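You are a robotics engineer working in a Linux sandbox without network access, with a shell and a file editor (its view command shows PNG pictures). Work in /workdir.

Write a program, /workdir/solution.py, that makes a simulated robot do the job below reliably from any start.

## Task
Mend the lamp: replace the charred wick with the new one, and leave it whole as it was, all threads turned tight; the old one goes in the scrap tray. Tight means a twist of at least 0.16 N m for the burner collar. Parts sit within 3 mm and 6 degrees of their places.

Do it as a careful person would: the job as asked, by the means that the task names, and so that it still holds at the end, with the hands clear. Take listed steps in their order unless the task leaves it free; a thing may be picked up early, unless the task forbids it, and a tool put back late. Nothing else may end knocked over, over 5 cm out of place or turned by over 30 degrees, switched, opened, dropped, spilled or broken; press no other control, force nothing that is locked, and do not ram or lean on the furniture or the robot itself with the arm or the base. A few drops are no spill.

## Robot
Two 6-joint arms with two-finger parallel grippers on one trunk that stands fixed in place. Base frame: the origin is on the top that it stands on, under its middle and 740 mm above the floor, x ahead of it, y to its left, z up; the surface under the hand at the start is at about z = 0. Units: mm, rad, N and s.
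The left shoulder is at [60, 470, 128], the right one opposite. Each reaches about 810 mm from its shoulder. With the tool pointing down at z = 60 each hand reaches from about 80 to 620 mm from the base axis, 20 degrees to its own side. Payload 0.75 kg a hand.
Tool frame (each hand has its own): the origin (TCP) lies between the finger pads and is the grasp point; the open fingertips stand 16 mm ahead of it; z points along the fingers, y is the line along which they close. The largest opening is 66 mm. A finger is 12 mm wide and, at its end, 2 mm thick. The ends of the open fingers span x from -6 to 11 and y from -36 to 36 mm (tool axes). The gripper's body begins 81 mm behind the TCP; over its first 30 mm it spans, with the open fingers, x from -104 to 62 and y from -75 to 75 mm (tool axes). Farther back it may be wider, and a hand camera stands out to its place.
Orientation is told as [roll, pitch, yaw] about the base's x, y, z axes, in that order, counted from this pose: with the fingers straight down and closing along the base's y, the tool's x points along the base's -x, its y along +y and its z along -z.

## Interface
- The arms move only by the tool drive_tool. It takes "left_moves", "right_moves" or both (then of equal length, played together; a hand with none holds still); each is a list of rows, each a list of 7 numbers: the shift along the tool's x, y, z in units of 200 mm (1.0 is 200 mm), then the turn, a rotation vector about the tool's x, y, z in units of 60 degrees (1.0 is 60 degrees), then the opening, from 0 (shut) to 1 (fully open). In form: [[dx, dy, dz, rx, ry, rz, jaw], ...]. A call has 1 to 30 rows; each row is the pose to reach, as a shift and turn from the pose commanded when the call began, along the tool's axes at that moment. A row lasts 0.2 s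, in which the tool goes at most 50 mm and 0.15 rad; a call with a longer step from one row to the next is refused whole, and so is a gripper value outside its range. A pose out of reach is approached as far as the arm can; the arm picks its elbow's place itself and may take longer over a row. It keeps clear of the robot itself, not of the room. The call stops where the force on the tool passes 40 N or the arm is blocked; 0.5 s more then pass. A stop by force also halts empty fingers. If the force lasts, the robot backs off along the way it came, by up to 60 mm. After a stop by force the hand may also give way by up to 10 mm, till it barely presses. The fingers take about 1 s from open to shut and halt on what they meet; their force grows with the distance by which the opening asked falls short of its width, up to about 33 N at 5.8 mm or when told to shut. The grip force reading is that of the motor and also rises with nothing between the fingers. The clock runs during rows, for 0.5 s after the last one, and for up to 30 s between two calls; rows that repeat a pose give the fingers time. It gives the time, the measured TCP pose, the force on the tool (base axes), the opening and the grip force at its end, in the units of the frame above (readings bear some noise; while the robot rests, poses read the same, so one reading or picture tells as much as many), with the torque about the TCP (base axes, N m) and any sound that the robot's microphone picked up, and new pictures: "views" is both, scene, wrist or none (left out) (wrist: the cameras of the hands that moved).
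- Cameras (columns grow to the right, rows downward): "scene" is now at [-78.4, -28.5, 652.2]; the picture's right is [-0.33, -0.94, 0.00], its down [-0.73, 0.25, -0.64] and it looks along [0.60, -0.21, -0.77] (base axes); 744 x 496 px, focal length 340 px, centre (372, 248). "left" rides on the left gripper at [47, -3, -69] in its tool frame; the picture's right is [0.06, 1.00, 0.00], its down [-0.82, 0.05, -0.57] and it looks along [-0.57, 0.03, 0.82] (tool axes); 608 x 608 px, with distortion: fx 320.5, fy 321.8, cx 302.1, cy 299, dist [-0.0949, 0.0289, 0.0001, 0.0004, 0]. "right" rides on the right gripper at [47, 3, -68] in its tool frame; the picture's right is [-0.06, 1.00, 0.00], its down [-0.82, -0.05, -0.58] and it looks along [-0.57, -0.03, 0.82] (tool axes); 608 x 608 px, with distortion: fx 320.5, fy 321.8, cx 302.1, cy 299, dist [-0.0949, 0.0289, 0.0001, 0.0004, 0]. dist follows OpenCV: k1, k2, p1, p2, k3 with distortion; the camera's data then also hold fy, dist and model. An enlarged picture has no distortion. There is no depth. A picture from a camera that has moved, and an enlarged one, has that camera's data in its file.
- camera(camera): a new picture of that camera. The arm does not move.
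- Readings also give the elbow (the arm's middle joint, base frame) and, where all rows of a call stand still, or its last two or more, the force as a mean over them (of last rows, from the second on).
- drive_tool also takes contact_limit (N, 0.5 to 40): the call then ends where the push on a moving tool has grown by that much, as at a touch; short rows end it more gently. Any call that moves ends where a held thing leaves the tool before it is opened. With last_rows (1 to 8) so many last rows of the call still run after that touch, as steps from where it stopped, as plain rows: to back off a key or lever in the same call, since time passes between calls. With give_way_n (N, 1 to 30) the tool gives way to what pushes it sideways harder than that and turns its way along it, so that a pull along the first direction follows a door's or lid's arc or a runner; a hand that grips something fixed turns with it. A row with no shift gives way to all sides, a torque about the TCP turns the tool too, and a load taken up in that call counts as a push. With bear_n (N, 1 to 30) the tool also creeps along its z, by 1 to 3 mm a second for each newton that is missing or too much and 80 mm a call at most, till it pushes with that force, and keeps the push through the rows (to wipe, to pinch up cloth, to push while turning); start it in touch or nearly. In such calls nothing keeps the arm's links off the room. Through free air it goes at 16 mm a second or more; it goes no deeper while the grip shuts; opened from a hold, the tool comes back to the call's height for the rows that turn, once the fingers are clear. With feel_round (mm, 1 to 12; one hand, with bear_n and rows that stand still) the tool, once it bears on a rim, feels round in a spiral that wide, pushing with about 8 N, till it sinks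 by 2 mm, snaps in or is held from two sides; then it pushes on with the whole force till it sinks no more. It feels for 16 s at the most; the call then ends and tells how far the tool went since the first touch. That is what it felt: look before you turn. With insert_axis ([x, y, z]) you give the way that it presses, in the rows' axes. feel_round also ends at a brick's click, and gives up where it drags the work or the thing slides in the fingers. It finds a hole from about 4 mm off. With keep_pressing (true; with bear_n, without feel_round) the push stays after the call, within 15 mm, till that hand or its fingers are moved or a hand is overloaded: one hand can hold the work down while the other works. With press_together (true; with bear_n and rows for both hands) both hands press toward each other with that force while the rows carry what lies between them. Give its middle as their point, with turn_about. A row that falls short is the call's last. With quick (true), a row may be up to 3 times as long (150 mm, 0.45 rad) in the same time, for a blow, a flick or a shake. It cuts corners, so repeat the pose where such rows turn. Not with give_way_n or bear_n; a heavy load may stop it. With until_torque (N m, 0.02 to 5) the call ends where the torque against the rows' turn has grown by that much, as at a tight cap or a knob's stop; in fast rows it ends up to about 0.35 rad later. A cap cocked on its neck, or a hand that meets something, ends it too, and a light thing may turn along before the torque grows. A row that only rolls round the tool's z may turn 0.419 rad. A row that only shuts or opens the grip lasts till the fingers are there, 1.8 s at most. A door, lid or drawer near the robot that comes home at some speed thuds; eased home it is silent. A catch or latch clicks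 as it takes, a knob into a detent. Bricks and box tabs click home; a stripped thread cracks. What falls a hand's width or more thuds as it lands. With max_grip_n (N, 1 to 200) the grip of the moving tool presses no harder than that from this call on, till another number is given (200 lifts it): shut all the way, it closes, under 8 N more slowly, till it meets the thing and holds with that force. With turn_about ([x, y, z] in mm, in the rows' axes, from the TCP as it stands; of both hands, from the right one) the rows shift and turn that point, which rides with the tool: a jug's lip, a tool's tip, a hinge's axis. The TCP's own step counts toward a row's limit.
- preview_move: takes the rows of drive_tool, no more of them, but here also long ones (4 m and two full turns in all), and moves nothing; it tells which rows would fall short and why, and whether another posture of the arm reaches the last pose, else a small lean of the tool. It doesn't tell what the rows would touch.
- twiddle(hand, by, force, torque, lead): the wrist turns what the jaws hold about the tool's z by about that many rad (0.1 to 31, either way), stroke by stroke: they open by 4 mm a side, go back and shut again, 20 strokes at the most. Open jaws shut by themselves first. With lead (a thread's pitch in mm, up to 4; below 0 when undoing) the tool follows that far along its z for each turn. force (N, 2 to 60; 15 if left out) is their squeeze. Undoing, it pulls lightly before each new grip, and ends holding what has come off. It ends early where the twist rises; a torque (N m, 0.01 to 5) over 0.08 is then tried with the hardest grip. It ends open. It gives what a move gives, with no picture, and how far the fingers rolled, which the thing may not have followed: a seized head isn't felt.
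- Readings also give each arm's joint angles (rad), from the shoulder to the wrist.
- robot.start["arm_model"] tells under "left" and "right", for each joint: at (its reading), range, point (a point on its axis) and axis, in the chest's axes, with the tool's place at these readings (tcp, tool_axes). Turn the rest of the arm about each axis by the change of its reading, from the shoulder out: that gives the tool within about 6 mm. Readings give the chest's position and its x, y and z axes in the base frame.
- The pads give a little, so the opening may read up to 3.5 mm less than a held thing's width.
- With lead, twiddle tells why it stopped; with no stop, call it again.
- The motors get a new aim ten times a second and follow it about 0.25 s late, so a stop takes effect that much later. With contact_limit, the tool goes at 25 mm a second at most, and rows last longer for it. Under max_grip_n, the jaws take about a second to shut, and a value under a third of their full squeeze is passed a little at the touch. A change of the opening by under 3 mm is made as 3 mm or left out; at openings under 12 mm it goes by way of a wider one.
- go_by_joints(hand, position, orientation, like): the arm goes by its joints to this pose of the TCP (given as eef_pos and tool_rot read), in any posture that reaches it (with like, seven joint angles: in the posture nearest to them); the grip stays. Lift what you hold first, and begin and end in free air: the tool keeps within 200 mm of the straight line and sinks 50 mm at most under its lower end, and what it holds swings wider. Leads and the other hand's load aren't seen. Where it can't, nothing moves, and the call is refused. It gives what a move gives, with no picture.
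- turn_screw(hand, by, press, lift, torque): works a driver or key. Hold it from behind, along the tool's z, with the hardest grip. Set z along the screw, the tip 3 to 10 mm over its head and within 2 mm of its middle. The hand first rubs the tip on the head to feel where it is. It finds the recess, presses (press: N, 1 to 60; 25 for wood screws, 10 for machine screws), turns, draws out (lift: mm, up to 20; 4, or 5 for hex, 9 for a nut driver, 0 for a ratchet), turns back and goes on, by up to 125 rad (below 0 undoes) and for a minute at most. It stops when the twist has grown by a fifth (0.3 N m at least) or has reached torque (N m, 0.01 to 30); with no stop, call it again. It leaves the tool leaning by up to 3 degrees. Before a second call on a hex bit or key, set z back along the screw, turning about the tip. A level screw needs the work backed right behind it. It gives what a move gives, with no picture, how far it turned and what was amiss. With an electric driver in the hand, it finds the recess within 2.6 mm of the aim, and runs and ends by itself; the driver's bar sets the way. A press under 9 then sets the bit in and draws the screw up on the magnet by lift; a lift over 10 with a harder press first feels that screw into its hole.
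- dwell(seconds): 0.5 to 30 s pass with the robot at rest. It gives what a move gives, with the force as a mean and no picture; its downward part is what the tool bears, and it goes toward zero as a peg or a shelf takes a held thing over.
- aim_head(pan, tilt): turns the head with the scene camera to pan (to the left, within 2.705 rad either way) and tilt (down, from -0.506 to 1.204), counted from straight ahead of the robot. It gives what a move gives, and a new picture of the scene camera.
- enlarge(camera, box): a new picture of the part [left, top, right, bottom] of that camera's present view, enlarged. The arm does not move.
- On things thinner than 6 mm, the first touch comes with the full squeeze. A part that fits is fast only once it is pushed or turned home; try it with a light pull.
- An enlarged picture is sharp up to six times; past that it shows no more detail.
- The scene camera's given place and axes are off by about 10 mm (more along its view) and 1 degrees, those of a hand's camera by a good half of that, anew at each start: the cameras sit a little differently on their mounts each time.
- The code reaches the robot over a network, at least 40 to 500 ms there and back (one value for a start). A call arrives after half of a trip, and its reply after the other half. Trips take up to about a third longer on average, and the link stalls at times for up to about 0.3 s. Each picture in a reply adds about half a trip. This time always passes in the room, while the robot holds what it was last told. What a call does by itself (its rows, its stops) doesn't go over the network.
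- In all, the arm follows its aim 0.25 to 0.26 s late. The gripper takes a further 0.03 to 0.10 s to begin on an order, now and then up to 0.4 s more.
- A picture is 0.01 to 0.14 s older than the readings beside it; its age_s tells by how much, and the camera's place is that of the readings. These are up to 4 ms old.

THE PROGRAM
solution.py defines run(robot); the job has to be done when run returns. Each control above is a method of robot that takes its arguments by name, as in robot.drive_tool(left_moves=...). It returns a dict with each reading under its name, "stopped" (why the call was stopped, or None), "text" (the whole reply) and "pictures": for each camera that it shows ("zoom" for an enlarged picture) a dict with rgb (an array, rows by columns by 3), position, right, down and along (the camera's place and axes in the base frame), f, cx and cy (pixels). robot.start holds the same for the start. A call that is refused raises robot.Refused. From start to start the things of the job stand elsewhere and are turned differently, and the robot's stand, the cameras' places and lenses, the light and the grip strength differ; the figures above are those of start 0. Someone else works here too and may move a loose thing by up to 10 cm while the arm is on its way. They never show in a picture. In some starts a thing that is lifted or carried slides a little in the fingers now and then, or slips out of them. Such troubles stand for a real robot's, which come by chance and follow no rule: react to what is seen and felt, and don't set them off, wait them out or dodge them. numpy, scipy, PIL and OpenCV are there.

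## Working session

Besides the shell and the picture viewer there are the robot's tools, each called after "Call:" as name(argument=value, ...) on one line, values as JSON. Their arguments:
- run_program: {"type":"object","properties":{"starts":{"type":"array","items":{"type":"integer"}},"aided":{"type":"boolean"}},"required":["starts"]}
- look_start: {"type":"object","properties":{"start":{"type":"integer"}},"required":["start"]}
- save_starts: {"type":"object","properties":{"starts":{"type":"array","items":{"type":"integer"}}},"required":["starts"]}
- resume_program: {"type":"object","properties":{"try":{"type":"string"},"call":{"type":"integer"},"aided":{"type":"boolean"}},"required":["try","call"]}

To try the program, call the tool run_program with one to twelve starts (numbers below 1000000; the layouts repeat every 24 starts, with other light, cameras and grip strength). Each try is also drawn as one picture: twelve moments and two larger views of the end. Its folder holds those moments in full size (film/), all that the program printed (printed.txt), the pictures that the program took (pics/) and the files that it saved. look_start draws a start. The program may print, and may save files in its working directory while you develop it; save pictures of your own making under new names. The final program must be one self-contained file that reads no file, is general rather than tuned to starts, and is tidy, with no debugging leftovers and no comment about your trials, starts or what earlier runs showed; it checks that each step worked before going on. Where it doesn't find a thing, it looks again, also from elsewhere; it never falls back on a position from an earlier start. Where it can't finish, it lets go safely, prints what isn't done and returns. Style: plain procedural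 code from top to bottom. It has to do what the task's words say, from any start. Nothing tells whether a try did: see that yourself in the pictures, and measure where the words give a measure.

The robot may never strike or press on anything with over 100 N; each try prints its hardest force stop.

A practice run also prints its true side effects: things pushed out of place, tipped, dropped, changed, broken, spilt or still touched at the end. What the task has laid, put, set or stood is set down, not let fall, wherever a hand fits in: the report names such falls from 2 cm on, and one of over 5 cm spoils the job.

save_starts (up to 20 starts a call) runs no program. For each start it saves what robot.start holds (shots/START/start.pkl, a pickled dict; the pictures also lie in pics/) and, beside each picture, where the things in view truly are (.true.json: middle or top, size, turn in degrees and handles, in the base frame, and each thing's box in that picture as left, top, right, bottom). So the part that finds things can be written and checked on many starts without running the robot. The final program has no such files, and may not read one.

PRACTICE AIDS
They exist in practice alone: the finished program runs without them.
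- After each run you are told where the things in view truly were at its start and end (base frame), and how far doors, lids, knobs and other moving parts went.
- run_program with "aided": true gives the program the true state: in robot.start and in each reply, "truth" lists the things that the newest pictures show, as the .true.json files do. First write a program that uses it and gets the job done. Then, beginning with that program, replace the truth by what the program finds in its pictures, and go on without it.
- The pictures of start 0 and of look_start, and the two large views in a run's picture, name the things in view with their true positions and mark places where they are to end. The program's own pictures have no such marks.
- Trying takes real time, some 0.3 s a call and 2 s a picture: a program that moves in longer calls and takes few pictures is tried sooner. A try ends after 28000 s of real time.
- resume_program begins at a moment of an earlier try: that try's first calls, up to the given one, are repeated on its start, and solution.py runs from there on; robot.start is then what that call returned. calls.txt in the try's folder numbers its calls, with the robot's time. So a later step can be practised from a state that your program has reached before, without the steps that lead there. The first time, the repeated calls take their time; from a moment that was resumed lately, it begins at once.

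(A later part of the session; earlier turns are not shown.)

```bash
cd /workdir; cat src/c_see.py src/d_arm.py
```

```text
# ---------------------------------------------------------------- fitting outlines to pictures

def make_shape(profile, clear=False):
    p = np.array([q[:2] for q in profile], float)
    low = p[:, 1].min() - 1
    solid = np.zeros((int((p[:, 1].max() - low + 1) * 4) + 1, int(p[:, 0].max() * 4) + 6), np.uint8)
    cv2.fillPoly(solid, [np.round((p - [0, low]) * 64).astype(np.int32)], 1, shift=4)
    solid = cv2.erode(solid, np.ones((3, 3), np.uint8), borderType=cv2.BORDER_REPLICATE)
    return SimpleNamespace(p=p, mark=[q[2] if len(q) > 2 else 0 for q in profile], solid=solid, low=low, clear=clear,
                           radius=p[:, 0].max(), bottom=p[:, 1].min(), top=p[:, 1].max())


SHAPES = {name: make_shape(profile, name == "chimney") for name, profile in PROFILES.items()}


def outline(shape, o, a, eye, step):
    """Points on the silhouette and the corners of a shape at o with axis a, as seen from eye."""
    p, height = shape.p, (eye - o) @ a
    u = eye - o - height * a
    away = max(np.linalg.norm(u), 1e-6)
    u = u / away
    d = np.diff(p, axis=0)
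    length = np.linalg.norm(d, axis=1)
    n = np.column_stack([d[:, 1], -d[:, 0]]) / length[:, None]
    rows = []
    for i in range(len(d)):
        if shape.mark[i] < 0:
            continue
        if n[i, 0] > 1e-6:
            cos = (n[i, 0] * p[i, 0] + n[i, 1] * (p[i, 1] - height)) / (n[i, 0] * away)
            count = max(1, int(length[i] / step))
            for sign in (1, -1) if abs(cos) < 1 else ():
                rows += [(i, (k + 0.5) / count, sign * np.arccos(cos), *n[i], 0) for k in range(count)]
        if i > 0 and p[i, 0] > 0:
            count = max(24, int(2 * np.pi * p[i, 0] / step))
            angle = (np.arange(count) + 0.5) / count * 2 * np.pi
            before, after = (n[j, 0] * (away * np.cos(angle) - p[i, 0]) + n[j, 1] * (height - p[i, 1]) > 0
                             for j in (i - 1, i))
            convex = d[i - 1, 0] * d[i, 1] - d[i - 1, 1] * d[i, 0] > 0
            keep = ((before != after) & convex) | (before & after & (shape.mark[i] == 1))
            middle = unit(n[i - 1] + n[i])
            rows += [(i, 0, t, *middle, 1) for t in angle[keep]]
    q = np.array(rows, float).reshape(-1, 6)
    i = q[:, 0].astype(int)
    rz = p[i] + q[:, 1:2] * d[i]
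    radial = np.cos(q[:, 2:3]) * u + np.sin(q[:, 2:3]) * np.cross(a, u)
    normal, round_ = q[:, 3:4] * radial + q[:, 4:5] * a, np.cross(a, radial)
    return {"P": o + rz[:, :1] * radial + rz[:, 1:] * a, "N": normal, "radial": radial, "i": i, "t": q[:, 1],
            "T": np.where(q[:, 5:6] > 0, round_, np.cross(normal, round_))}


def hidden(points, eye, shape, o, a):
    """Which points a shape hides from eye."""
    d = unit(eye - points)
    middle = o + a * (shape.bottom + shape.top) / 2
    ball = np.hypot(shape.radius, (shape.top - shape.bottom) / 2)
    nearest = ((middle - points) * d).sum(1)
    half = np.sqrt(np.maximum(ball ** 2 - ((middle - points) ** 2).sum(1) + nearest ** 2, 0))
    first, last = np.maximum(nearest - half, 0.3), np.minimum(nearest + half, np.linalg.norm(eye - points, axis=1))
    meets = last > first
    t = first[meets, None] + (last - first)[meets, None] * np.linspace(0, 1, int(ball * 2) + 2)
    q, d = points[meets] - o, d[meets]
    z = (q @ a)[:, None] + t * (d @ a)[:, None]
    r = np.sqrt(np.maximum((q * q).sum(1)[:, None] + 2 * t * (q * d).sum(1)[:, None] + t * t - z * z, 0))
    rows, columns = shape.solid.shape
    meets[meets] = shape.solid[np.clip(((z - shape.low) * 4 + 0.5).astype(int), 0, rows - 1),
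                               np.minimum((r * 4 + 0.5).astype(int), columns - 1)].any(1)
    return meets


def edge_points(pic, bodies, others=(), step=1.5):
    """The edges of bodies (name, origin, axis) that show in a picture; others and the fingers only hide."""
    eye = pic["position"]
    parts = [outline(SHAPES[name], o, a, eye, step) for name, o, a in bodies]
    for k, part in enumerate(parts):
        part["body"] = np.full(len(part["P"]), k)
    e = {key: np.concatenate([part[key] for part in parts]) for key in parts[0]}
    uv = project(pic, e["P"])
    rows, columns = pic["rgb"].shape[:2]
    ok = (uv > 3).all(1) & (uv < [columns - 4, rows - 4]).all(1) & ((e["P"] - eye) @ pic["along"] > 15)
    if pic.get("fingers") is not None:
        ok[ok] = pic["fingers"][uv[ok, 1].astype(int), uv[ok, 0].astype(int)] == 0
    for k, (name, o, a) in enumerate([*bodies, *others]):
        test = ok & ~(SHAPES[name].clear & (e["body"] == k))
        ok[test] = ~hidden((e["P"] + 0.25 * e["N"])[test], eye, SHAPES[name], o, a)
    e = {key: value[ok] for key, value in e.items()}
    e["uv"] = uv[ok]
    n = unit(project(pic, e["P"] + 0.05 * e["T"]) - e["uv"])[:, ::-1] * [1, -1]
    e["n"] = n * np.where(((project(pic, e["P"] + 0.05 * e["N"]) - e["uv"]) * n).sum(1) < 0, -1, 1)[:, None]
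    return e


def strips(image, e, reach):
    """The colours along each edge point's normal, every half pixel."""
    s = np.arange(-reach, reach + 0.25, 0.5)
    total = 0
    for k in (-1.2, 0, 1.2):
        q = (e["uv"][:, None] + k * e["n"][:, None, ::-1] * [1, -1] + s[None, :, None] * e["n"][:, None])
        q = q.astype(np.float32)
        total = total + cv2.remap(image, q[..., 0], q[..., 1], cv2.INTER_LINEAR, borderMode=cv2.BORDER_REPLICATE)
    return s, total / 3


def best_steps(s, rise, spread, trust=1.0):
    """For each strip, the offset of its likeliest step and a weight from 0 to 1."""
    g0, g1, g2 = rise[:, :-2], rise[:, 1:-1], rise[:, 2:]
    place = s[2:-2] + 0.25 * np.clip((g0 - g2) / np.minimum(g0 - 2 * g1 + g2, -1e-6), -2, 2)
    like = ((g1 >= g0) & (g1 > g2) & (g1 > 0)) * g1 ** 2 / (g1 ** 2 + FAINT_EDGE ** 2)
    like = like * np.exp(-0.5 * (place / spread) ** 2) * trust
    best = np.arange(len(like)), like.argmax(1)
    return place[best], like[best] ** 2 / (like.sum(1) + 0.1)


def match(pic, e, spread):
    if not len(e["uv"]):
        return np.zeros(0), np.zeros(0)
    s, c = strips(pic["smooth"], e, 3 * spread + 2)
    return best_steps(s, np.linalg.norm(c[:, 2:] - c[:, :-2], axis=2), spread)


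def gradients(pic, e):
    """Pixels that each edge point moves along its normal for a mm in x, y and z."""
    return np.stack([((project(pic, e["P"] + 0.05 * x) - e["uv"]) * e["n"]).sum(1) / 0.05 for x in np.eye(3)], 1)


def stack(shapes, o, a):
    """Bodies for shapes (name, height) on one axis."""
    return [(shape, o + a * height, a) for shape, height in shapes]


def refine(pic, shapes, o, a, others=(), slack=(30, 30, 30), tilt=6.0, spreads=(4, 3, 2, 1.2)):
    """Fits the pose of a stack of shapes. slack (mm) and tilt (degrees) say how far the first guess may be off."""
    o0, a0 = o, a
    prior = np.diag(1 / np.square([*slack, *np.radians(tilt) * np.ones(2)]))
    for spread in np.repeat(spreads, 2) * max(1.0, pic["f"] / 800):
        e = edge_points(pic, stack(shapes, o, a), others)
        off, w = match(pic, e, spread)
        g, (u, v) = gradients(pic, e), across(a)
        moment, back = np.cross(e["P"] - o, g), np.cross(a, a0)
        jac = np.column_stack([g, moment @ u, moment @ v])
        weighted = jac.T * w / spread ** 2
        x = np.linalg.solve(weighted @ jac + prior, weighted @ off + prior @ [*(o0 - o), back @ u, back @ v])
        o, a = o + x[:3], turn(x[3] * u + x[4] * v) @ a
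    return SimpleNamespace(o=o, a=a, quality=float(w.sum() / max(len(w), 20)), edges=e, weights=w)


def sweep(pic, shapes, o, a, reach, others=()):
    """The origin, on its level and within about reach (mm), at which a stack's outline meets most edges."""
    e = edge_points(pic, stack(shapes, o, a), others, 2.5)
    if len(e["uv"]) < 10:
        return o
    scale = pic["f"] / np.linalg.norm(e["P"].mean(0) - pic["position"])
    step = max(1.0, 0.7 * scale, reach * scale / 30)
    soft = cv2.GaussianBlur(pic["smooth"], (0, 0), step * 0.6)
    gx, gy = (cv2.Sobel(soft, cv2.CV_32F, *order) * step / 8 for order in ((1, 0), (0, 1)))
    xx, xy, yy = (gx * gx).sum(2), (gx * gy).sum(2), (gy * gy).sum(2)
    field = np.dstack([xx - yy, 2 * xy, xx + yy]) / (xx + yy + 100)[..., None]
    ticks = np.arange(-reach, reach + 0.01, step / scale)
    shifts = np.stack(np.meshgrid(ticks, ticks, 0.0), -1).reshape(-1, 3)
    score = 0
    for point, n in zip(e["P"], e["n"]):
        x, y = np.clip(project(pic, point + shifts) + 0.5, 0, [len(xx[0]) - 1, len(xx) - 1]).astype(int).T
        score = score + np.maximum(field[y, x] @ [n[0] ** 2 - n[1] ** 2, 2 * n[0] * n[1], -0.3], 0)
    return o + shifts[score.argmax()]


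def nominal_mount(hand):
    """The hand camera's place and axes in the tool frame, as the pictures give them."""
    swing = turn(UP * 0.06 * SIDE[hand])
    return swing @ [47.15, 0, -68.3], swing @ np.array([[0, -0.81915, -0.57358], [1, 0, 0], [0, -0.57358, 0.81915]])


def fit_mount(hand, pic, width, guess):
    """Fits the camera's true pose in the tool frame to the edges of the fingers."""
    points, along, sides = [], [], []
    for side in (1, -1):
        corners = (FINGER + [0, width / 2, 0]) * [1, side, 1]
        for i, count in enumerate(FINGER_SAMPLES):
            for k in range(count):
                points.append(corners[i] + (k + 1) / (count + 1) * (corners[i + 1] - corners[i]))
                along.append(unit(corners[i + 1] - corners[i]))
                sides.append([-side, side])
    points, (position, axes) = np.array(points), nominal_mount(hand)
    x, prior = np.array([0, 0, 0, *guess], float), np.diag(1 / np.square([0.009] * 3 + [6.0] * 3))
    for spread in (16, 12, 9, 7, 5, 4, 3, 2, 2, 1.5, 1.2, 1, 1):
        view = placed(pic, position + x[3:], turn(x[:3]) @ axes)
        uv = project(view, points)
        n = unit(project(view, points + 0.05 * np.array(along)) - uv)[:, ::-1] * sides
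        ok = (uv > 4).all(1) & (uv < len(pic["rgb"]) - 5).all(1)
        e = {"P": points[ok], "uv": uv[ok], "n": n[ok]}
        s, c = strips(pic["soft"], e, 3 * spread + 4)
        c = c.max(2)
        inside = np.column_stack([c[:, :1], c[:, :1], c[:, :-6]])
        off, w = best_steps(s, c[:, 2:] - c[:, :-2], spread, 1 / (1 + (inside / 90) ** 6))
        g = gradients(view, e)
        jac = -np.column_stack([np.cross(e["P"] - view["position"], g), g])
        x = x + np.linalg.solve((jac.T * w) @ jac / spread ** 2 + prior, (jac.T * w) @ off / spread ** 2 - prior @ x)
    return float(w.mean()), position + x[3:], turn(x[:3]) @ axes


def finger_mask(pic, p, axes, width):
    """The pixels of a hand camera's picture that its own fingers cover."""
    mask = np.zeros(pic["rgb"].shape[:2], np.uint8)
    ring = np.vstack([[[20, 45, -30], [19, 28, -26]], FINGER, [[-5, 12, -62], [-5, 45, -55]]])
    ring = np.vstack([np.linspace(a, b, 8, endpoint=False) for a, b in zip(ring, np.roll(ring, -1, 0))])
    for side in (1, -1):
        uv = project(pic, p + ((ring + [0, width / 2, 0]) * [1, side, 1]) @ axes.T)
        cv2.fillPoly(mask, [np.round(np.clip(uv, -2e4, 2e4)).astype(np.int32)], 1)
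    return cv2.dilate(mask, np.ones((7, 7), np.uint8))


def prepared(pic):
    """Adds to a picture its tints against the table, and an image in which hue counts for more than wood grain."""
    soft = cv2.GaussianBlur(pic["rgb"].astype(np.float32), (0, 0), 0.7)
    r, g, b = soft[::4, ::4].reshape(-1, 3).T
    wooden = (r > 1.2 * b) & (r < 2.5 * b) & (r > 0.98 * g) & (r < 1.45 * g) & (r > 60)
    wood = np.median(np.column_stack([r, g, b])[wooden], 0) if wooden.sum() > 200 else np.array([170.0, 135, 85])
    smooth = np.log(soft + 0.8 * wood.mean()) @ EDGE_COLOURS
    tint = np.log((soft + 8) / (wood + 8)) @ np.array([[1, -1, 0], [1, 0, -1], [1 / 3, 1 / 3, 1 / 3]]).T
    return dict(pic, soft=soft, tint=tint, smooth=smooth.astype(np.float32))


# ---------------------------------------------------------------- the arms

def command(name, **arguments):
    """Calls the robot and keeps the newest readings."""
    try:
        reply = getattr(S.robot, name)(**arguments)
    except S.robot.Refused as refusal:
        raise Trouble(f"the robot refused {name}: {refusal}") from refusal
    if "left_eef_pos" in reply:
        S.readings = reply
    return reply


def read_joints(hand):
    return np.array(S.readings[hand + "_joint angles"], float)[[0, 1, 3, 4, 5, 6]]


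def width(hand):
    return float(S.readings[hand + "_grip_width"])


def loads(q):
    """How much more of the arm's weight each joint bears than in a middling posture."""
    fore = np.sin(q[1] + q[2])
    return np.array([0, np.sin(q[1] + ELBOW_SKEW) + 0.6 * fore - 1, fore - 1, 0, np.sin(q[1] + q[2] + q[4]), 0])


def joint_errors(q, errors):
    return errors[:6] + loads(q) * [0, errors[6], errors[7], 0, 0, 0]


def true_pose(hand, q, errors=None):
    """Where the tool is for joint readings: errors holds six joint offsets, two sags and a shift in x and y."""
    errors = S.arm[hand].errors if errors is None else errors
    p, axes, _ = forward(hand, q + joint_errors(q, errors))
    return p + at(errors[8:], 0), axes


def joints_for(hand, p, axes):
    """The joint readings at which the tool truly has a pose."""
    errors = S.arm[hand].errors
    q = inverse(hand, p - at(errors[8:], 0), axes)
    return q - joint_errors(q, errors)


def reachable(hand, p, axes):
    q = joints_for(hand, p, axes)
    return bool((q > JOINT_LIMITS[0]).all() and (q < JOINT_LIMITS[1]).all()) and gap(p, SHOULDER[hand]) > 220


def tool(hand):
    return true_pose(hand, S.arm[hand].q)


def read_pose(hand):
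    """The joint angles that belong to the read pose of a tool."""
    axes = Rotation.from_euler("xyz", S.readings[hand + "_tool_rot"]).as_matrix() @ TOOL_DOWN
    return inverse(hand, np.array(S.readings[hand + "_eef_pos"], float), axes)


def set_up_arm(hand):
    """Commands the pose at which the hand is, so that the commanded pose is known from here on."""
    aim, readings = read_pose(hand), S.readings
    command("go_by_joints", hand=hand, position=list(readings[hand + "_eef_pos"]),
            orientation=list(readings[hand + "_tool_rot"]), like=list(readings[hand + "_joint angles"]))
    S.arm[hand] = SimpleNamespace(errors=np.zeros(10), mount=nominal_mount(hand), sights=[], views=[], jaw=1.0,
                                  q=read_joints(hand), aim=aim, biases=[np.zeros(6)], lesson=None, lead=LEAD.copy(),
                                  doubt=np.array([np.diag(0.3 * np.abs(row) + 0.001) ** 2 for row in LEAD]))


def send(hand, aims, **options):
    """Drives through joint aims, in rows as short as the robot asks; raises Trouble if it is stopped."""
    arm, steps = S.arm[hand], []
    for before, after in zip([arm.aim, *aims], aims):
        (p0, axes0, _), (p1, axes1, _) = forward(hand, before), forward(hand, after)
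        widest = 0.38 if np.allclose(before[:5], after[:5]) else 0.135
        count = int(max(np.linalg.norm(p1 - p0) / 45, max(np.linalg.norm(rotvec(axes1 @ axes0.T)),
                                                          abs(after[5] - before[5])) / widest)) + 1
        steps += list(np.linspace(before, after, count + 1)[1:])
    for first in range(0, len(steps), 30):
        p0, axes0, _ = forward(hand, arm.aim)
        rows = []
        for q in steps[first:first + 30]:
            p, axes, _ = forward(hand, q)
            rows.append([*(axes0.T @ (p - p0) / 200).tolist(), *(rotvec(axes0.T @ axes) / np.radians(60)).tolist(),
                         arm.jaw])
        stopped = command("drive_tool", **{hand + "_moves": rows}, views="none", **options)["stopped"]
        arm.q, arm.aim, arm.lesson = read_joints(hand) + np.mean(arm.biases[-12:], 0), q, None
        if stopped:
            arm.aim = read_pose(hand)
            arm.doubt[:, 0, 0] += 0.003 ** 2
            raise Trouble(f"the {hand} arm was stopped: {stopped}")


def lead_terms(q, way):
    return np.column_stack([np.ones(6), way, loads(q), loads(q) * way])


def learn_lead(hand):
    """Learns from the last free move how far each joint stays behind its aim."""
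    arm = S.arm[hand]
    if arm.lesson is None:
        return
    (start, way, aim), arm.lesson = arm.lesson, None
    arm.doubt += np.diag([1.0, 0.2, 0, 0]) * (0.0003 + 0.003 * np.linalg.norm((arm.q - start)[1:3])) ** 2
    for j in np.flatnonzero(way):
        row = lead_terms(arm.q, way)[j]
        stuck = abs(arm.q[j] - start[j]) < 0.0007
        surprise = np.clip(aim[j] - arm.q[j] + stuck * way[j] * 0.001 - row @ arm.lead[j], -0.012, 0.012)
        gain = arm.doubt[j] @ row / (row @ arm.doubt[j] @ row + 0.002 ** 2)
        arm.lead[j] += gain * surprise
        arm.doubt[j] -= np.outer(gain, row @ arm.doubt[j])
    arm.lead[:, 1] = np.maximum(arm.lead[:, 1], 0.3 * LEAD[:, 1])


def follow(hand, path, free=True):
    """Drives through joint readings, each joint's aim set ahead by its lead.

    At the end a small roll makes the robot take up the last aim exactly, and the leads are eased so that nothing creeps.
    """
    learn_lead(hand)
    arm = S.arm[hand]
    start, q, aims, way = arm.q, arm.q, [], np.zeros(6)
    for target in path:
        moving = np.abs(target - q) > 0.001
        way, q = np.where(moving, np.sign(target - q), way), np.where(moving, target, q)
        aims.append(q + (lead_terms(q, way) * arm.lead).sum(1))
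    last, eased = aims[-1], q + (lead_terms(q, np.zeros(6)) * arm.lead).sum(1)
    send(hand, aims + [last + 0.015 * np.eye(6)[5], last, last, eased])
    arm.lesson = (start, way, last) if free else None


def shares(size, speed):
    """How much of a move is done after each row, eased at both ends."""
    count = int(np.ceil(size / speed)) + 2
    pace = np.minimum(1, np.minimum(np.arange(count) + 1, count - np.arange(count)) / 3)
    return np.cumsum(pace) / pace.sum()


def move(hand, pose, speed=12.0, free=True):
    """Moves straight to a nearby pose at a speed in mm a row."""
    (p0, axes0), (p1, axes1) = tool(hand), pose
    swing = rotvec(axes1 @ axes0.T)
    path = [joints_for(hand, p0 + share * (p1 - p0), turn(share * swing) @ axes0)
            for share in shares(max(np.linalg.norm(p1 - p0), 100 * np.linalg.norm(swing)), speed)]
    if np.linalg.norm(true_pose(hand, path[-1])[0] - p1) > 2 or path[-1][4] > 2.19:
        raise Trouble(f"the {hand} arm can't reach {np.round(p1)}")
    follow(hand, path, free)


def lift(hand, by, speed=6.0):
    """Moves straight up by a height, or as far as the arm reaches."""
    p, axes = tool(hand)
    while by > 20 and not reachable(hand, p + UP * by, axes):
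        by -= 5
    if by > 0:
        move(hand, (p + UP * by, axes), speed)


def set_jaws(hand, opening, force=None):
    learn_lead(hand)
    arm = S.arm[hand]
    arm.jaw = float(np.clip(opening / FULL_OPEN, 0, 1))
    send(hand, [arm.aim], **({} if force is None else {"max_grip_n": force}))


def in_world(hand, pic):
    """A hand camera's picture with the camera's true pose, the tool's pose and the fingers' mask."""
    position, axes = nominal_mount(hand)
    read_axes = camera_axes(pic) @ axes.T
    q = inverse(hand, pic["position"] - read_axes @ position, read_axes)
    p, tool_axes = true_pose(hand, q)
    position, axes = S.arm[hand].mount
    pic = placed(prepared(pic), p + tool_axes @ position, tool_axes @ axes)
    return dict(pic, q=q, tool=(p, tool_axes), fingers=finger_mask(pic, p, tool_axes, width(hand)))


def look(hand):
    """A new picture; its camera's place also gives the joints more finely than their own readings."""
    pic = in_world(hand, command("camera", camera=hand)["pictures"][hand])
    S.arm[hand].q = pic["q"]
    S.arm[hand].biases.append(pic["q"] - read_joints(hand))
    return pic


def calibrate_mount(hand):
    """Finds how the camera sits on the hand from a picture of the open fingers."""
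    pic = prepared(command("camera", camera=hand)["pictures"][hand])
    guesses = [(0, 0, 0), (9, 0, 0), (-9, 0, 0), (0, 0, 9), (0, 0, -9), (0, 7, 0), (0, -7, 0)]
    quality, position, axes = max((fit_mount(hand, pic, width(hand), g) for g in guesses), key=lambda fit: fit[0])
    S.arm[hand].mount = position, axes
    return quality


def add_sight(hand, pic, fit, lamp):
    """Learns the arm's errors anew from all its sights of the lamp; returns the worst misfit."""
    arm, (p, axes) = S.arm[hand], pic["tool"]
    arm.sights.append((pic["q"], axes.T @ (fit.o + 70 * fit.a - p), axes.T @ fit.a, at(lamp, 70)))
    usual = np.array([0, 0, 0, 0, 0, 0, 0.002, 0.008, 0, 0])
    spread = np.array([0.025, 0.015, 0.015, 0.06, 0.035, 0.05, 0.003, 0.006, 12, 12])

    def misfit(x):
        errors, rows = usual + x * spread, [x]
        for q, middle, axis, place in arm.sights:
            p, axes = true_pose(hand, q, errors)
            rows += [(p + axes @ middle - place) / 0.5, (axes @ axis)[:2] / 0.004]
        return np.concatenate(rows)

    best = least_squares(misfit, (arm.errors - usual) / spread, loss="soft_l1", f_scale=2.5)
    arm.errors = usual + best.x * spread
    return float(np.abs(best.fun[10:]).max())
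```

```bash
cd /workdir; cat src/e_world.py src/f_find.py
```

```text
# ---------------------------------------------------------------- what stands where, and the way between

def add_thing(name, o, on=None, a=UP):
    """on is None for the table, or the tray, a host or a hand; on a host or in a hand the pose is counted from that."""
    S.things[name] = SimpleNamespace(o=np.array(o, float), a=a, on=on)


def shape_of(name):
    return "base" if name == "lamp" else name.split()[-1]


def host_of(name):
    """The thing that has to be seen to know where this one is."""
    return S.things[name].on if S.things[name].on in HOSTS else name


def frame_of(on):
    """Origin and axes of a hand or a host, or else of the base frame."""
    if on in HANDS:
        return tool(on)
    if on in HOSTS:
        return S.things[on].o, swing_onto(UP, S.things[on].a)
    return np.zeros(3), np.eye(3)


def pose_of(name):
    thing = S.things[name]
    origin, axes = frame_of(thing.on)
    return origin + axes @ thing.o, axes @ thing.a


def held(hand):
    return next((name for name, thing in S.things.items() if thing.on == hand), None)


def pile(name):
    """The shapes (name, height) of a thing and of all that sits straight on it."""
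    riders = [(shape_of(part), thing.o[2]) for part, thing in S.things.items()
              if name in HOSTS and thing.on == name and not thing.o[:2].any()]
    return [(shape_of(name), 0.0)] + [("tube", 0.0)] * (name == "lamp") + riders


def bodies(*without):
    """The bodies of all things but the named ones and what sits on those."""
    found = []
    for name in S.things:
        if name not in without and host_of(name) not in without:
            found += stack(pile(name)[:2 if name == "lamp" else 1], *pose_of(name))
    return found


def extent(name, a):
    """The heights over its origin of a thing's lowest and highest points when it has this axis."""
    r, z = SHAPES[shape_of(name)].p.T
    return (z * a[2] - r * np.hypot(*a[:2])).min(), (z * a[2] + r * np.hypot(*a[:2])).max()


def resting(name, place, a):
    """The origin of a thing that touches the table with this axis, its middle over a place."""
    return at(place - a * SHAPES[shape_of(name)].top / 2, -extent(name, a)[0])


def hand_balls(opening, load=None):
    """Balls (x, y, z, radius) in the tool frame that cover the hand and its load (shape, origin, axis)."""
    balls = [(55, 0, -80, 28), (0, 0, -150, 45), (0, 0, -200, 45)]
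    balls += [(x, y, -106, 27) for x in (-78, -40, 0, 36) for y in (-50, 0, 50)]
    balls += [(x, side * (opening / 2 + y), z, r) for side in (1, -1)
              for x, y, z, r in ((3, 1, 12, 5), (2, 5, -4, 10), (0, 10, -24, 16), (-3, 22, -55, 26))]
    if load is not None:
        shape, o, a = SHAPES[load[0]], *load[1:]
        u, v = across(a)
        balls += [(*(o + a * z + shape.radius * (u * np.cos(t) + v * np.sin(t))), 0)
                  for z in np.linspace(0, shape.top, 4) for t in np.arange(8) * np.pi / 4]
    return np.array(balls, float)


def clearance(hand, pose, balls, obstacles, floor=-np.inf):
    """The least distance between the arm at a pose and the obstacles, the leaflet, the robot's pole and a floor."""
    p, axes = pose
    elbow = forward(hand, inverse(hand, p, axes))[2]
    points = np.vstack([p + balls[:, :3] @ axes.T, np.linspace(p - HAND_LENGTH * axes[:, 2], elbow, 5)])
    radii = np.r_[balls[:, 3], [40.0] * 5]
    room = points[:, 2] - floor
    cylinders = [(o, a, OBSTACLE_RADIUS.get(name, SHAPES[name].radius), SHAPES[name].top) for name, o, a in obstacles]
    feet = [(at(xy + S.arm[hand].errors[8:], 0), UP, radius, top) for *xy, radius, top in ROBOT_FEET]
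    for o, a, radius, top in cylinders + feet:
        z = (points - o) @ a
        out, over = np.linalg.norm(points - o - z[:, None] * a, axis=1) - radius, np.maximum(z - top, -z)
        room = np.minimum(room, np.hypot(np.maximum(out, 0), np.maximum(over, 0)) + np.minimum(np.maximum(out, over), 0))
    if S.leaflet is not None:
        foot, front, half = S.leaflet
        d = points - foot
        room = np.minimum(room, np.max([d @ (front * 0.91 + UP * 0.42), np.abs(d @ np.cross(UP, front)) - half,
                                        points[:, 2] - 275], 0))
    return float((room - radii).min())


def body_height(pose):
    """How far the gripper's body and its camera are above the table."""
    corners = pose[0] + np.array([[x, y, -81.0] for x in (-104, 62) for y in (-75, 75)]) @ pose[1].T
    return min(corners[:, 2].min(), (pose[0] + pose[1] @ [55, 0, -80])[2] - 28)


def balls_now(hand):
    name = held(hand)
    return hand_balls(width(hand), name and (shape_of(name), S.things[name].o, S.things[name].a))


def raised(hand, pose, height):
    """A pose lifted to a height, drawn back toward the shoulder as far as the reach asks."""
    p, axes = pose
    for back in range(0, 200, 15):
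        place = at(p, max(p[2], height)) - outward(hand, p) * back
        if height <= p[2] or reachable(hand, place, axes):
            return joints_for(hand, place, axes)
    return joints_for(hand, p, axes)


def joint_path(hand, corners):
    """Joint readings, a row each, from one corner of a route to the next."""
    path = []
    for a, b in zip(corners, corners[1:]):
        (p0, axes0), (p1, axes1) = true_pose(hand, a), true_pose(hand, b)
        size = max(np.linalg.norm(p1 - p0), 230 * np.linalg.norm(rotvec(axes1 @ axes0.T)), 230 * np.abs(b - a).max())
        path += [a + share * (b - a) for share in shares(size, 28.0)] if size > 0.5 else []
    return path or corners[-1:]


def travel(hand, pose):
    """Takes the shortest of some routes up, over and down that keeps well clear of everything."""
    start, balls, obstacles = tool(hand), balls_now(hand), bodies(held(hand))
    if not reachable(hand, *pose):
        raise Trouble(f"the {hand} arm can't reach {np.round(pose[0])}")
    ends = [(end[0], clearance(hand, end, balls, obstacles, 70)) for end in (start, pose)]
    heights = sorted({(max(a, start[0][2]), max(b, pose[0][2])) for a in range(0, 381, 45) for b in (0, a - 45, a)}
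                     | {(start[0][2], max(b, pose[0][2])) for b in range(0, 381, 45)}, key=sum)
    best = -np.inf, None
    for first, second in heights:
        path = joint_path(hand, [S.arm[hand].q, raised(hand, start, first), raised(hand, pose, second),
                                 joints_for(hand, *pose)])
        spare = np.inf
        for q in path:
            step = true_pose(hand, q)
            wanted = min(TRAVEL_ROOM, *(room + 0.3 * np.linalg.norm(step[0] - p) for p, room in ends))
            spare = min(spare, clearance(hand, step, balls, obstacles, 70) - wanted + 3)
            if spare < best[0]:
                break
        best = max(best, (spare, path), key=lambda route: route[0])
        if spare >= 0:
            break
    if best[0] < -0.5 * TRAVEL_ROOM:
        raise Trouble(f"the {hand} arm has no free way to {np.round(pose[0])}")
    follow(hand, best[1])


def rest(hand):
    """Takes a hand to its own side, out of the other's way and the head's view."""
    place = at(SHOULDER[hand] + [240, 0, 0], 325)
    if np.linalg.norm(tool(hand)[0] - place) > 40:
        travel(hand, (place, posture(hand, place)))


def take_turn(hand):
    """Only one hand at a time works between the shoulders."""
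    rest(HANDS[hand == "left"])


# ---------------------------------------------------------------- finding things

def ring(radius, z, count=16):
    angle = np.arange(count) * 2 * np.pi / count
    return np.column_stack([radius * np.cos(angle), radius * np.sin(angle), np.full(count, float(z))])


def sample(pic, image, points):
    """An image's values at the pixels of points; 0 outside the picture."""
    x, y = np.moveaxis(np.round(project(pic, points)).astype(int), -1, 0)
    rows, columns = image.shape
    return image[np.clip(y, 0, rows - 1), np.clip(x, 0, columns - 1)] * ((x >= 0) & (x < columns) & (y >= 0) & (y < rows))


def grid(middle, reach, step):
    ticks = np.arange(-reach, reach + 0.01, step)
    return middle + np.stack(np.meshgrid(ticks, ticks, 0.0, indexing="ij"), -1)[:, :, 0]


def coloured(pic, low, high, others):
    """+1 where a pixel's tints lie within bounds, -1 where not, and 0 where fingers or other bodies are in the way."""
    sign = np.where(((pic["tint"] > low) & (pic["tint"] < high)).all(2), 1, -1).astype(np.float32)
    for name, o, a in others:
        points = o + np.vstack([ring(r + 2, z) for r, z in SHAPES[name].p]) @ np.array([*across(a), a])
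        if not SHAPES[name].clear and ((points - pic["position"]) @ pic["along"]).min() > 10:
            cv2.fillConvexPoly(sign, cv2.convexHull(np.clip(project(pic, points), -2e4, 2e4).astype(np.int32)), 0)
    return sign if pic.get("fingers") is None else sign * (pic["fingers"] == 0)


def on_table(places, margin=0.0):
    """Which places lie on the table's open part, before the leaflet."""
    ok = (places[..., 0] > 10 + margin) & (places[..., 0] < 680 - margin) & (np.abs(places[..., 1]) < 600 - margin)
    if S.leaflet is not None:
        foot, front, half = S.leaflet
        ok &= ((places - foot) @ front > 12 + margin) | (np.abs((places - foot) @ np.cross(UP, front)) > half + 60 + margin)
    return ok


def stances(name):
    """The axes with which a thing can rest on the table."""
    if name not in PARTS:
        return [UP]
    return [UP, -UP] + [leaning(PARTS[name].side, heading) for heading in range(0, 360, 15)]


def likely_places(pic, name, near, reach, axes):
    """The few places on the table, with their scores, where a picture has a patch of a thing's colour and size."""
    radius, bottom, top, low, high, _ = LOOKS[name]
    sign = coloured(pic, low, high, bodies(name))
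    places, score = grid(at(near, 0), reach, max(3.0, reach / 80)), -1.0
    body = np.vstack([ring(share * radius, z, 8) for share in (0.5, 0.85) for z in np.linspace(bottom, top, 3)])
    for a in axes[:1] + axes[2:14:3]:
        inside = resting(name, np.zeros(3), a) + body @ np.array([*across(a), a])
        outside = ring(1.15 * max(radius, 0.9 * np.hypot(*inside.T[:2]).max()) + 7, inside[:, 2].mean(), 24)
        score = np.maximum(score, sum(sample(pic, sign, places + point) for point in inside) / len(inside)
                           - sum(sample(pic, sign, places + point) for point in outside) / len(outside))
    score = cv2.GaussianBlur(score, (0, 0), 1.0) * on_table(places)
    found = []
    while len(found) < 4 and score.max() > 0.45:
        best = places[np.unravel_index(score.argmax(), score.shape)]
        found.append((float(score.max()), best))
        score[np.linalg.norm(places - best, axis=2) < radius + 20] = 0
    return found


def fit_thing(pic, name, o, a=UP, reach=0.0, sure=True):
    """Fits a thing that rests near o; unless sure, the camera's own height and lean are still in doubt."""
    shapes, others, a = pile(name), bodies(name), UP if upright(a) else a
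    if reach:
        o = sweep(pic, shapes, o, a, reach, others)
    if not sure:
        return refine(pic, shapes, o, a, others, (30, 30, 25), 4.0, (9, 7, 5, 4, 3, 2, 1.5, 1.2))
    if upright(a):
        return refine(pic, shapes, o, a, others, (20, 20, 0.7), 0.3, (3, 2, 1.2))
    return refine(pic, shapes, o, a, others, (20, 20, 2), 6.0, (4, 3, 2, 1.2))


def enlarged_scene(name, o):
    top = SHAPES[shape_of(name)].top
    half = np.clip(1.7 * max(top, 2 * LOOKS[name][0]) * S.scene["f"] / np.linalg.norm(o - S.scene["position"]) / 2, 42, 99)
    half = np.array([1.5 * half, half])
    middle = np.clip(project(S.scene, o + UP * top / 2), half, np.array(S.scene["rgb"].shape[1::-1]) - half - 1)
    box = [int(v) for v in (*(middle - half), *(middle + half))]
    return prepared(command("enlarge", camera="scene", box=box)["pictures"]["zoom"])


def best_of(name, fits):
    """The best of some fits of a thing, or None if none is good enough."""
    return max((fit for fit in fits if fit and fit.quality > LOOKS[name][5]), key=lambda fit: fit.quality, default=None)


def convincing(name, fit):
    return fit is not None and fit.quality > LOOKS[name][5] + 0.12


def pick_out(pic, name, near, reach, axes=(UP,), sure=True):
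    """The fit of a thing that rests with one of these axes within reach of near in a picture, or None."""
    best = None
    for score, place in likely_places(pic, name, near, reach, axes):
        if name == "tray":
            return SimpleNamespace(o=place, a=UP, quality=score)
        view = enlarged_scene(name, place) if pic is S.scene else pic
        spread = 32 if name in ("block", "chimney") else 20
        best = best_of(name, [best] + [fit_thing(view, name, resting(name, place, a), a, spread, sure) for a in axes])
        if convincing(name, best):
            break
    return best


def find_leaflet():
    """The leaflet's foot (middle, the way it faces, half its length), from where its white first meets the table."""
    places = grid(np.array([600.0, 100.0, 0.0]), 450, 3.0)[70:170]
    white = sample(S.scene, coloured(S.scene, (-9, -9, 0.1), (9, -0.3, 9), bodies()), places) > 0
    white = cv2.morphologyEx(white.astype(np.uint8), cv2.MORPH_OPEN, np.ones((3, 3), np.uint8))
    columns = np.flatnonzero(white.any(0))
    foot = places[white.argmax(0)[columns], columns]
    best = foot[:0], None
    for angle in np.radians(np.arange(-40, 41)):
        front = -np.array([np.cos(angle), np.sin(angle), 0.0])
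        close = np.abs((foot @ front)[:, None] - foot @ front) < 4
        if len(foot) and close.sum(1).max() > len(best[0]):
            best = foot[close[close.sum(1).argmax()]], front
    foot, front = best
    if len(foot) > 30:
        S.leaflet = (foot[0] + foot[-1]) / 2, front, max(220.0, 430 - gap(foot[0], foot[-1]) / 2)


def look_from_head():
    for hand in HANDS:
        rest(hand)
    S.scene = prepared(command("aim_head", pan=0.0, tilt=1.0)["pictures"]["scene"])


def within_tray(pic, near):
    """The place nearest to near that lies well inside the tray in a close picture, or None."""
    places = grid(near, 28, 4.0).reshape(-1, 3)
    points = np.vstack([ring(radius, z) for radius in (22, 36) for z in (0, SHAPES["tray"].top)])
    wood, red = (sum(sample(pic, coloured(pic, *bounds, bodies("tray")), places + point) > 0 for point in points)
                 for bounds in (WOOD, LOOKS["tray"][3:5]))
    cost = np.where((wood < 4) & (red > 14), 8 * wood + np.linalg.norm(places - near, axis=1), np.inf)
    say('tray',wood[cost.argmin()],red[cost.argmin()],wood[len(wood)//2],red[len(wood)//2]) #D
    return SimpleNamespace(o=places[cost.argmin()], a=UP, quality=1.0) if np.isfinite(cost.min()) else None


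def find(hand, name, reach=130.0):
    """Looks for a thing where it was, then round about, and notes where it is; returns the picture or None."""
    pic, thing = look(hand), S.things[name]
    if name == "tray":
        fit = within_tray(pic, thing.o)
    else:
        fit = best_of(name, [fit_thing(pic, name, thing.o, thing.a)])
        if not convincing(name, fit):
            fit = best_of(name, [fit, pick_out(pic, name, thing.o, reach, [thing.a])])
    say('find',hand,name,fit and fit.quality,fit and fit.o-thing.o,fit and fit.o,fit and lean(fit.a),tr(name)) #D
    if fit is None:
        return None
    thing.o, thing.a = fit.o, fit.a
    return pic


def fit_on_host(pic, name, host, guesses, slack=0.7, tilt=1.5):
    """Fits a part by itself on a host, from each of some poses; these and the result are counted from the host."""
    origin, axes = frame_of(host)
    fits = [refine(pic, [(shape_of(name), 0.0)], origin + axes @ o, axes @ a, bodies(name), (slack, slack, 6), tilt,
                   (3, 2, 1.2)) for o, a in guesses]
    fit = max(fits, key=lambda fit: fit.quality)
    fit.o, fit.a = axes.T @ (fit.o - origin), axes.T @ fit.a
    say('on host',name,fit.quality,fit.o,'lean',lean(fit.a),tr(name)) #D
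    return best_of(name, [fit])


def fit_lodged(pic, name, host):
    """Fits a part that may sit at any height on a host, straight or cocked."""
    heights = np.arange(seat_of(name, host) - 5, top_of(host, name) + 5, 5)
    straight = fit_on_host(pic, name, host, [(UP * height, UP) for height in heights])
    axes = [UP] + [leaning(angle, heading) for angle in (12, 26) for heading in range(0, 360, 60)]
    cocked = fit_on_host(pic, name, host, [(UP * height, a) for height in heights[1::2] for a in axes], 5.0, 10.0)
    return straight if straight and straight.quality > (cocked.quality if cocked else 0) - 0.04 else cocked


def seat_of(name, host):
    """The height of a part's origin when it rests on the lamp, in the block or in the tray."""
    if host == "lamp":
        return THREAD_START if name == "collar" else PARTS[name].seat
    return BLOCK_SEAT if host == "block" else TRAY_FLOOR


def top_of(host, without):
    """The height of a host with all that it bears but one part."""
    return max(height + SHAPES[shape].top for shape, height in pile(host) if shape != shape_of(without))


def note_on_host(name, host, fit):
    """Notes a part's fitted pose on a host, or its seat if that is where it is; returns whether it is."""
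    seat = PARTS[name].seat if host == "lamp" else BLOCK_SEAT
    seated = lean(fit.a) < 4 and gap(fit.o, UP) < 3 and seat - 3 < fit.o[2] < seat_of(name, host) + 3
    if seated:
        add_thing(name, UP * np.clip(fit.o[2], seat, seat_of(name, host)), host)
    else:
        add_thing(name, fit.o, host, fit.a)
    return seated


def view_of(hand, target, back, height, pitch, spin):
    """A pose from which the hand's camera sees a place, or None if it is out of reach or too near to something."""
    axes = posture(hand, target, pitch, spin)
    pose = at(target, height) + unit(at(axes[:, 0], 0)) * back, axes
    room = 22 if S.arm[hand].sights else 55
    if reachable(hand, *pose) and clearance(hand, pose, balls_now(hand), bodies(held(hand)), 60) > room:
        return pose
    return None


def calibrate(hand):
    """Looks at the lamp from each of the views that is open now and new to this arm, and learns the arm's errors."""
    arm, lamp = S.arm[hand], S.things["lamp"]
    for view in LAMP_VIEWS:
        pose = None if view in arm.views else view_of(hand, lamp.o, *view)
        if pose is None:
            continue
        take_turn(hand)
        travel(hand, pose)
        pic = look(hand)
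        fit = pick_out(pic, "lamp", lamp.o, 160, sure=False)
        arm.views.append(view)
        say('view',hand,view,fit and fit.quality,fit and fit.o-lamp.o,fit and lean(fit.a)) #D
        if fit and gap(fit.o, lamp.o) > (60, 25, 12)[min(len(arm.sights), 2)]:
            lamp.o = at(fit.o, 0)
        elif fit:
            add_sight(hand, pic, fit, lamp.o)
    if not arm.sights:
        arm.views.clear()
        raise Trouble(f"the {hand} hand's camera doesn't show the lamp")


def take_view(target, views):
    """Brings a hand to the first of some views of a place that is open; returns the hand or None."""
    for hand in sorted(HANDS, key=lambda hand: hand != S.main):
        for view in views if not held(hand) else ():
            if view_of(hand, target, *view) is not None:
                calibrate(hand)
                take_turn(hand)
                travel(hand, view_of(hand, target, *view))
                return hand
    return None


def look_for(name, place, views):
    """The fit of a thing round a place in a hand's picture, or None."""
    hand = take_view(place, views)
    fit = hand and pick_out(look(hand), name, place, 200, stances(name))
    say('hand sees',name,place,hand,fit and fit.quality,fit and fit.o,fit and lean(fit.a),fit and heading_of(fit.a),tr(name)) #D
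    return fit


def search(name, lodged=None):
    """Finds a thing on the table, from the head and from the hands, unless a fit of it on a host is better."""
    look_from_head()
    fit = pick_out(S.scene, name, TABLE_MIDDLE, 480, stances(name), sure=name != "lamp")
    say('head sees',name,fit and fit.quality,fit and fit.o,fit and lean(fit.a),fit and heading_of(fit.a),tr(name)) #D
    if fit and name in PARTS:
        fit = look_for(name, fit.o + fit.a * SHAPES[shape_of(name)].top / 2, CLOSE_VIEWS)
    for shift in SEARCH_PLACES if name != "lamp" else ():
        if not convincing(name, best_of(name, [fit, lodged])):
            fit = best_of(name, [fit, look_for(name, S.things["lamp"].o + at(shift, 0), WIDE_VIEWS)])
    fit = best_of(name, [fit, lodged])
    if fit is None:
        raise Trouble(f"the {name} is nowhere to be seen")
    if fit is not lodged:
        in_tray = name in PARTS and "tray" in S.things and gap(fit.o + 20 * fit.a, S.things["tray"].o) < 60
        add_thing(name, fit.o if name in PARTS else at(fit.o, 0), "tray" if in_tray else None, fit.a)


def locate(name):
    """Finds a part that may have fallen: on a host that it was near, or on the table."""
    (o, a), lodged = pose_of(name), None
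    add_thing(name, o, None, a)
    host = min(HOSTS, key=lambda host: gap(o, S.things[host].o))
    hand = gap(o, S.things[host].o) < 120 and take_view(S.things[host].o, HOST_VIEWS[host])
    pic = hand and find(hand, host)
    if pic:
        lodged = fit_lodged(pic, name, host)
    if lodged:
        note_on_host(name, host, lodged)
    search(name, lodged)


def survey():
    """Finds the leaflet, the lamp with its parts, the tray, the block and the new wick."""
    look_from_head()
    find_leaflet()
    add_thing("lamp", TABLE_MIDDLE)
    for name in ("old wick", "collar", "spreader", "gallery", "chimney"):
        add_thing(name, UP * PARTS[name].seat, "lamp")
    missing = []
    for name in ("lamp", "tray", "block", "new wick"):
        fit = pick_out(S.scene, name, TABLE_MIDDLE, 400, sure=name != "lamp")
        say('survey',name,fit and fit.quality,fit and fit.o,tr(name)) #D
        if fit:
            add_thing(name, at(fit.o, 0))
        else:
            missing.append(name)
    if "lamp" in missing:
        raise Trouble("the lamp is nowhere to be seen")
    places = grid(TABLE_MIDDLE, 600, 5.0)
    bare = sample(S.scene, coloured(S.scene, *WOOD, bodies()), places) > 0
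    S.bare = places[::4, ::4][(cv2.blur(bare.astype(np.float32), (19, 19)) > 0.96)[::4, ::4]]
    S.main = min(HANDS, key=lambda hand: gap(SHOULDER[hand], S.things["lamp"].o))
    calibrate(S.main)
    for name in missing:
        search(name)
```

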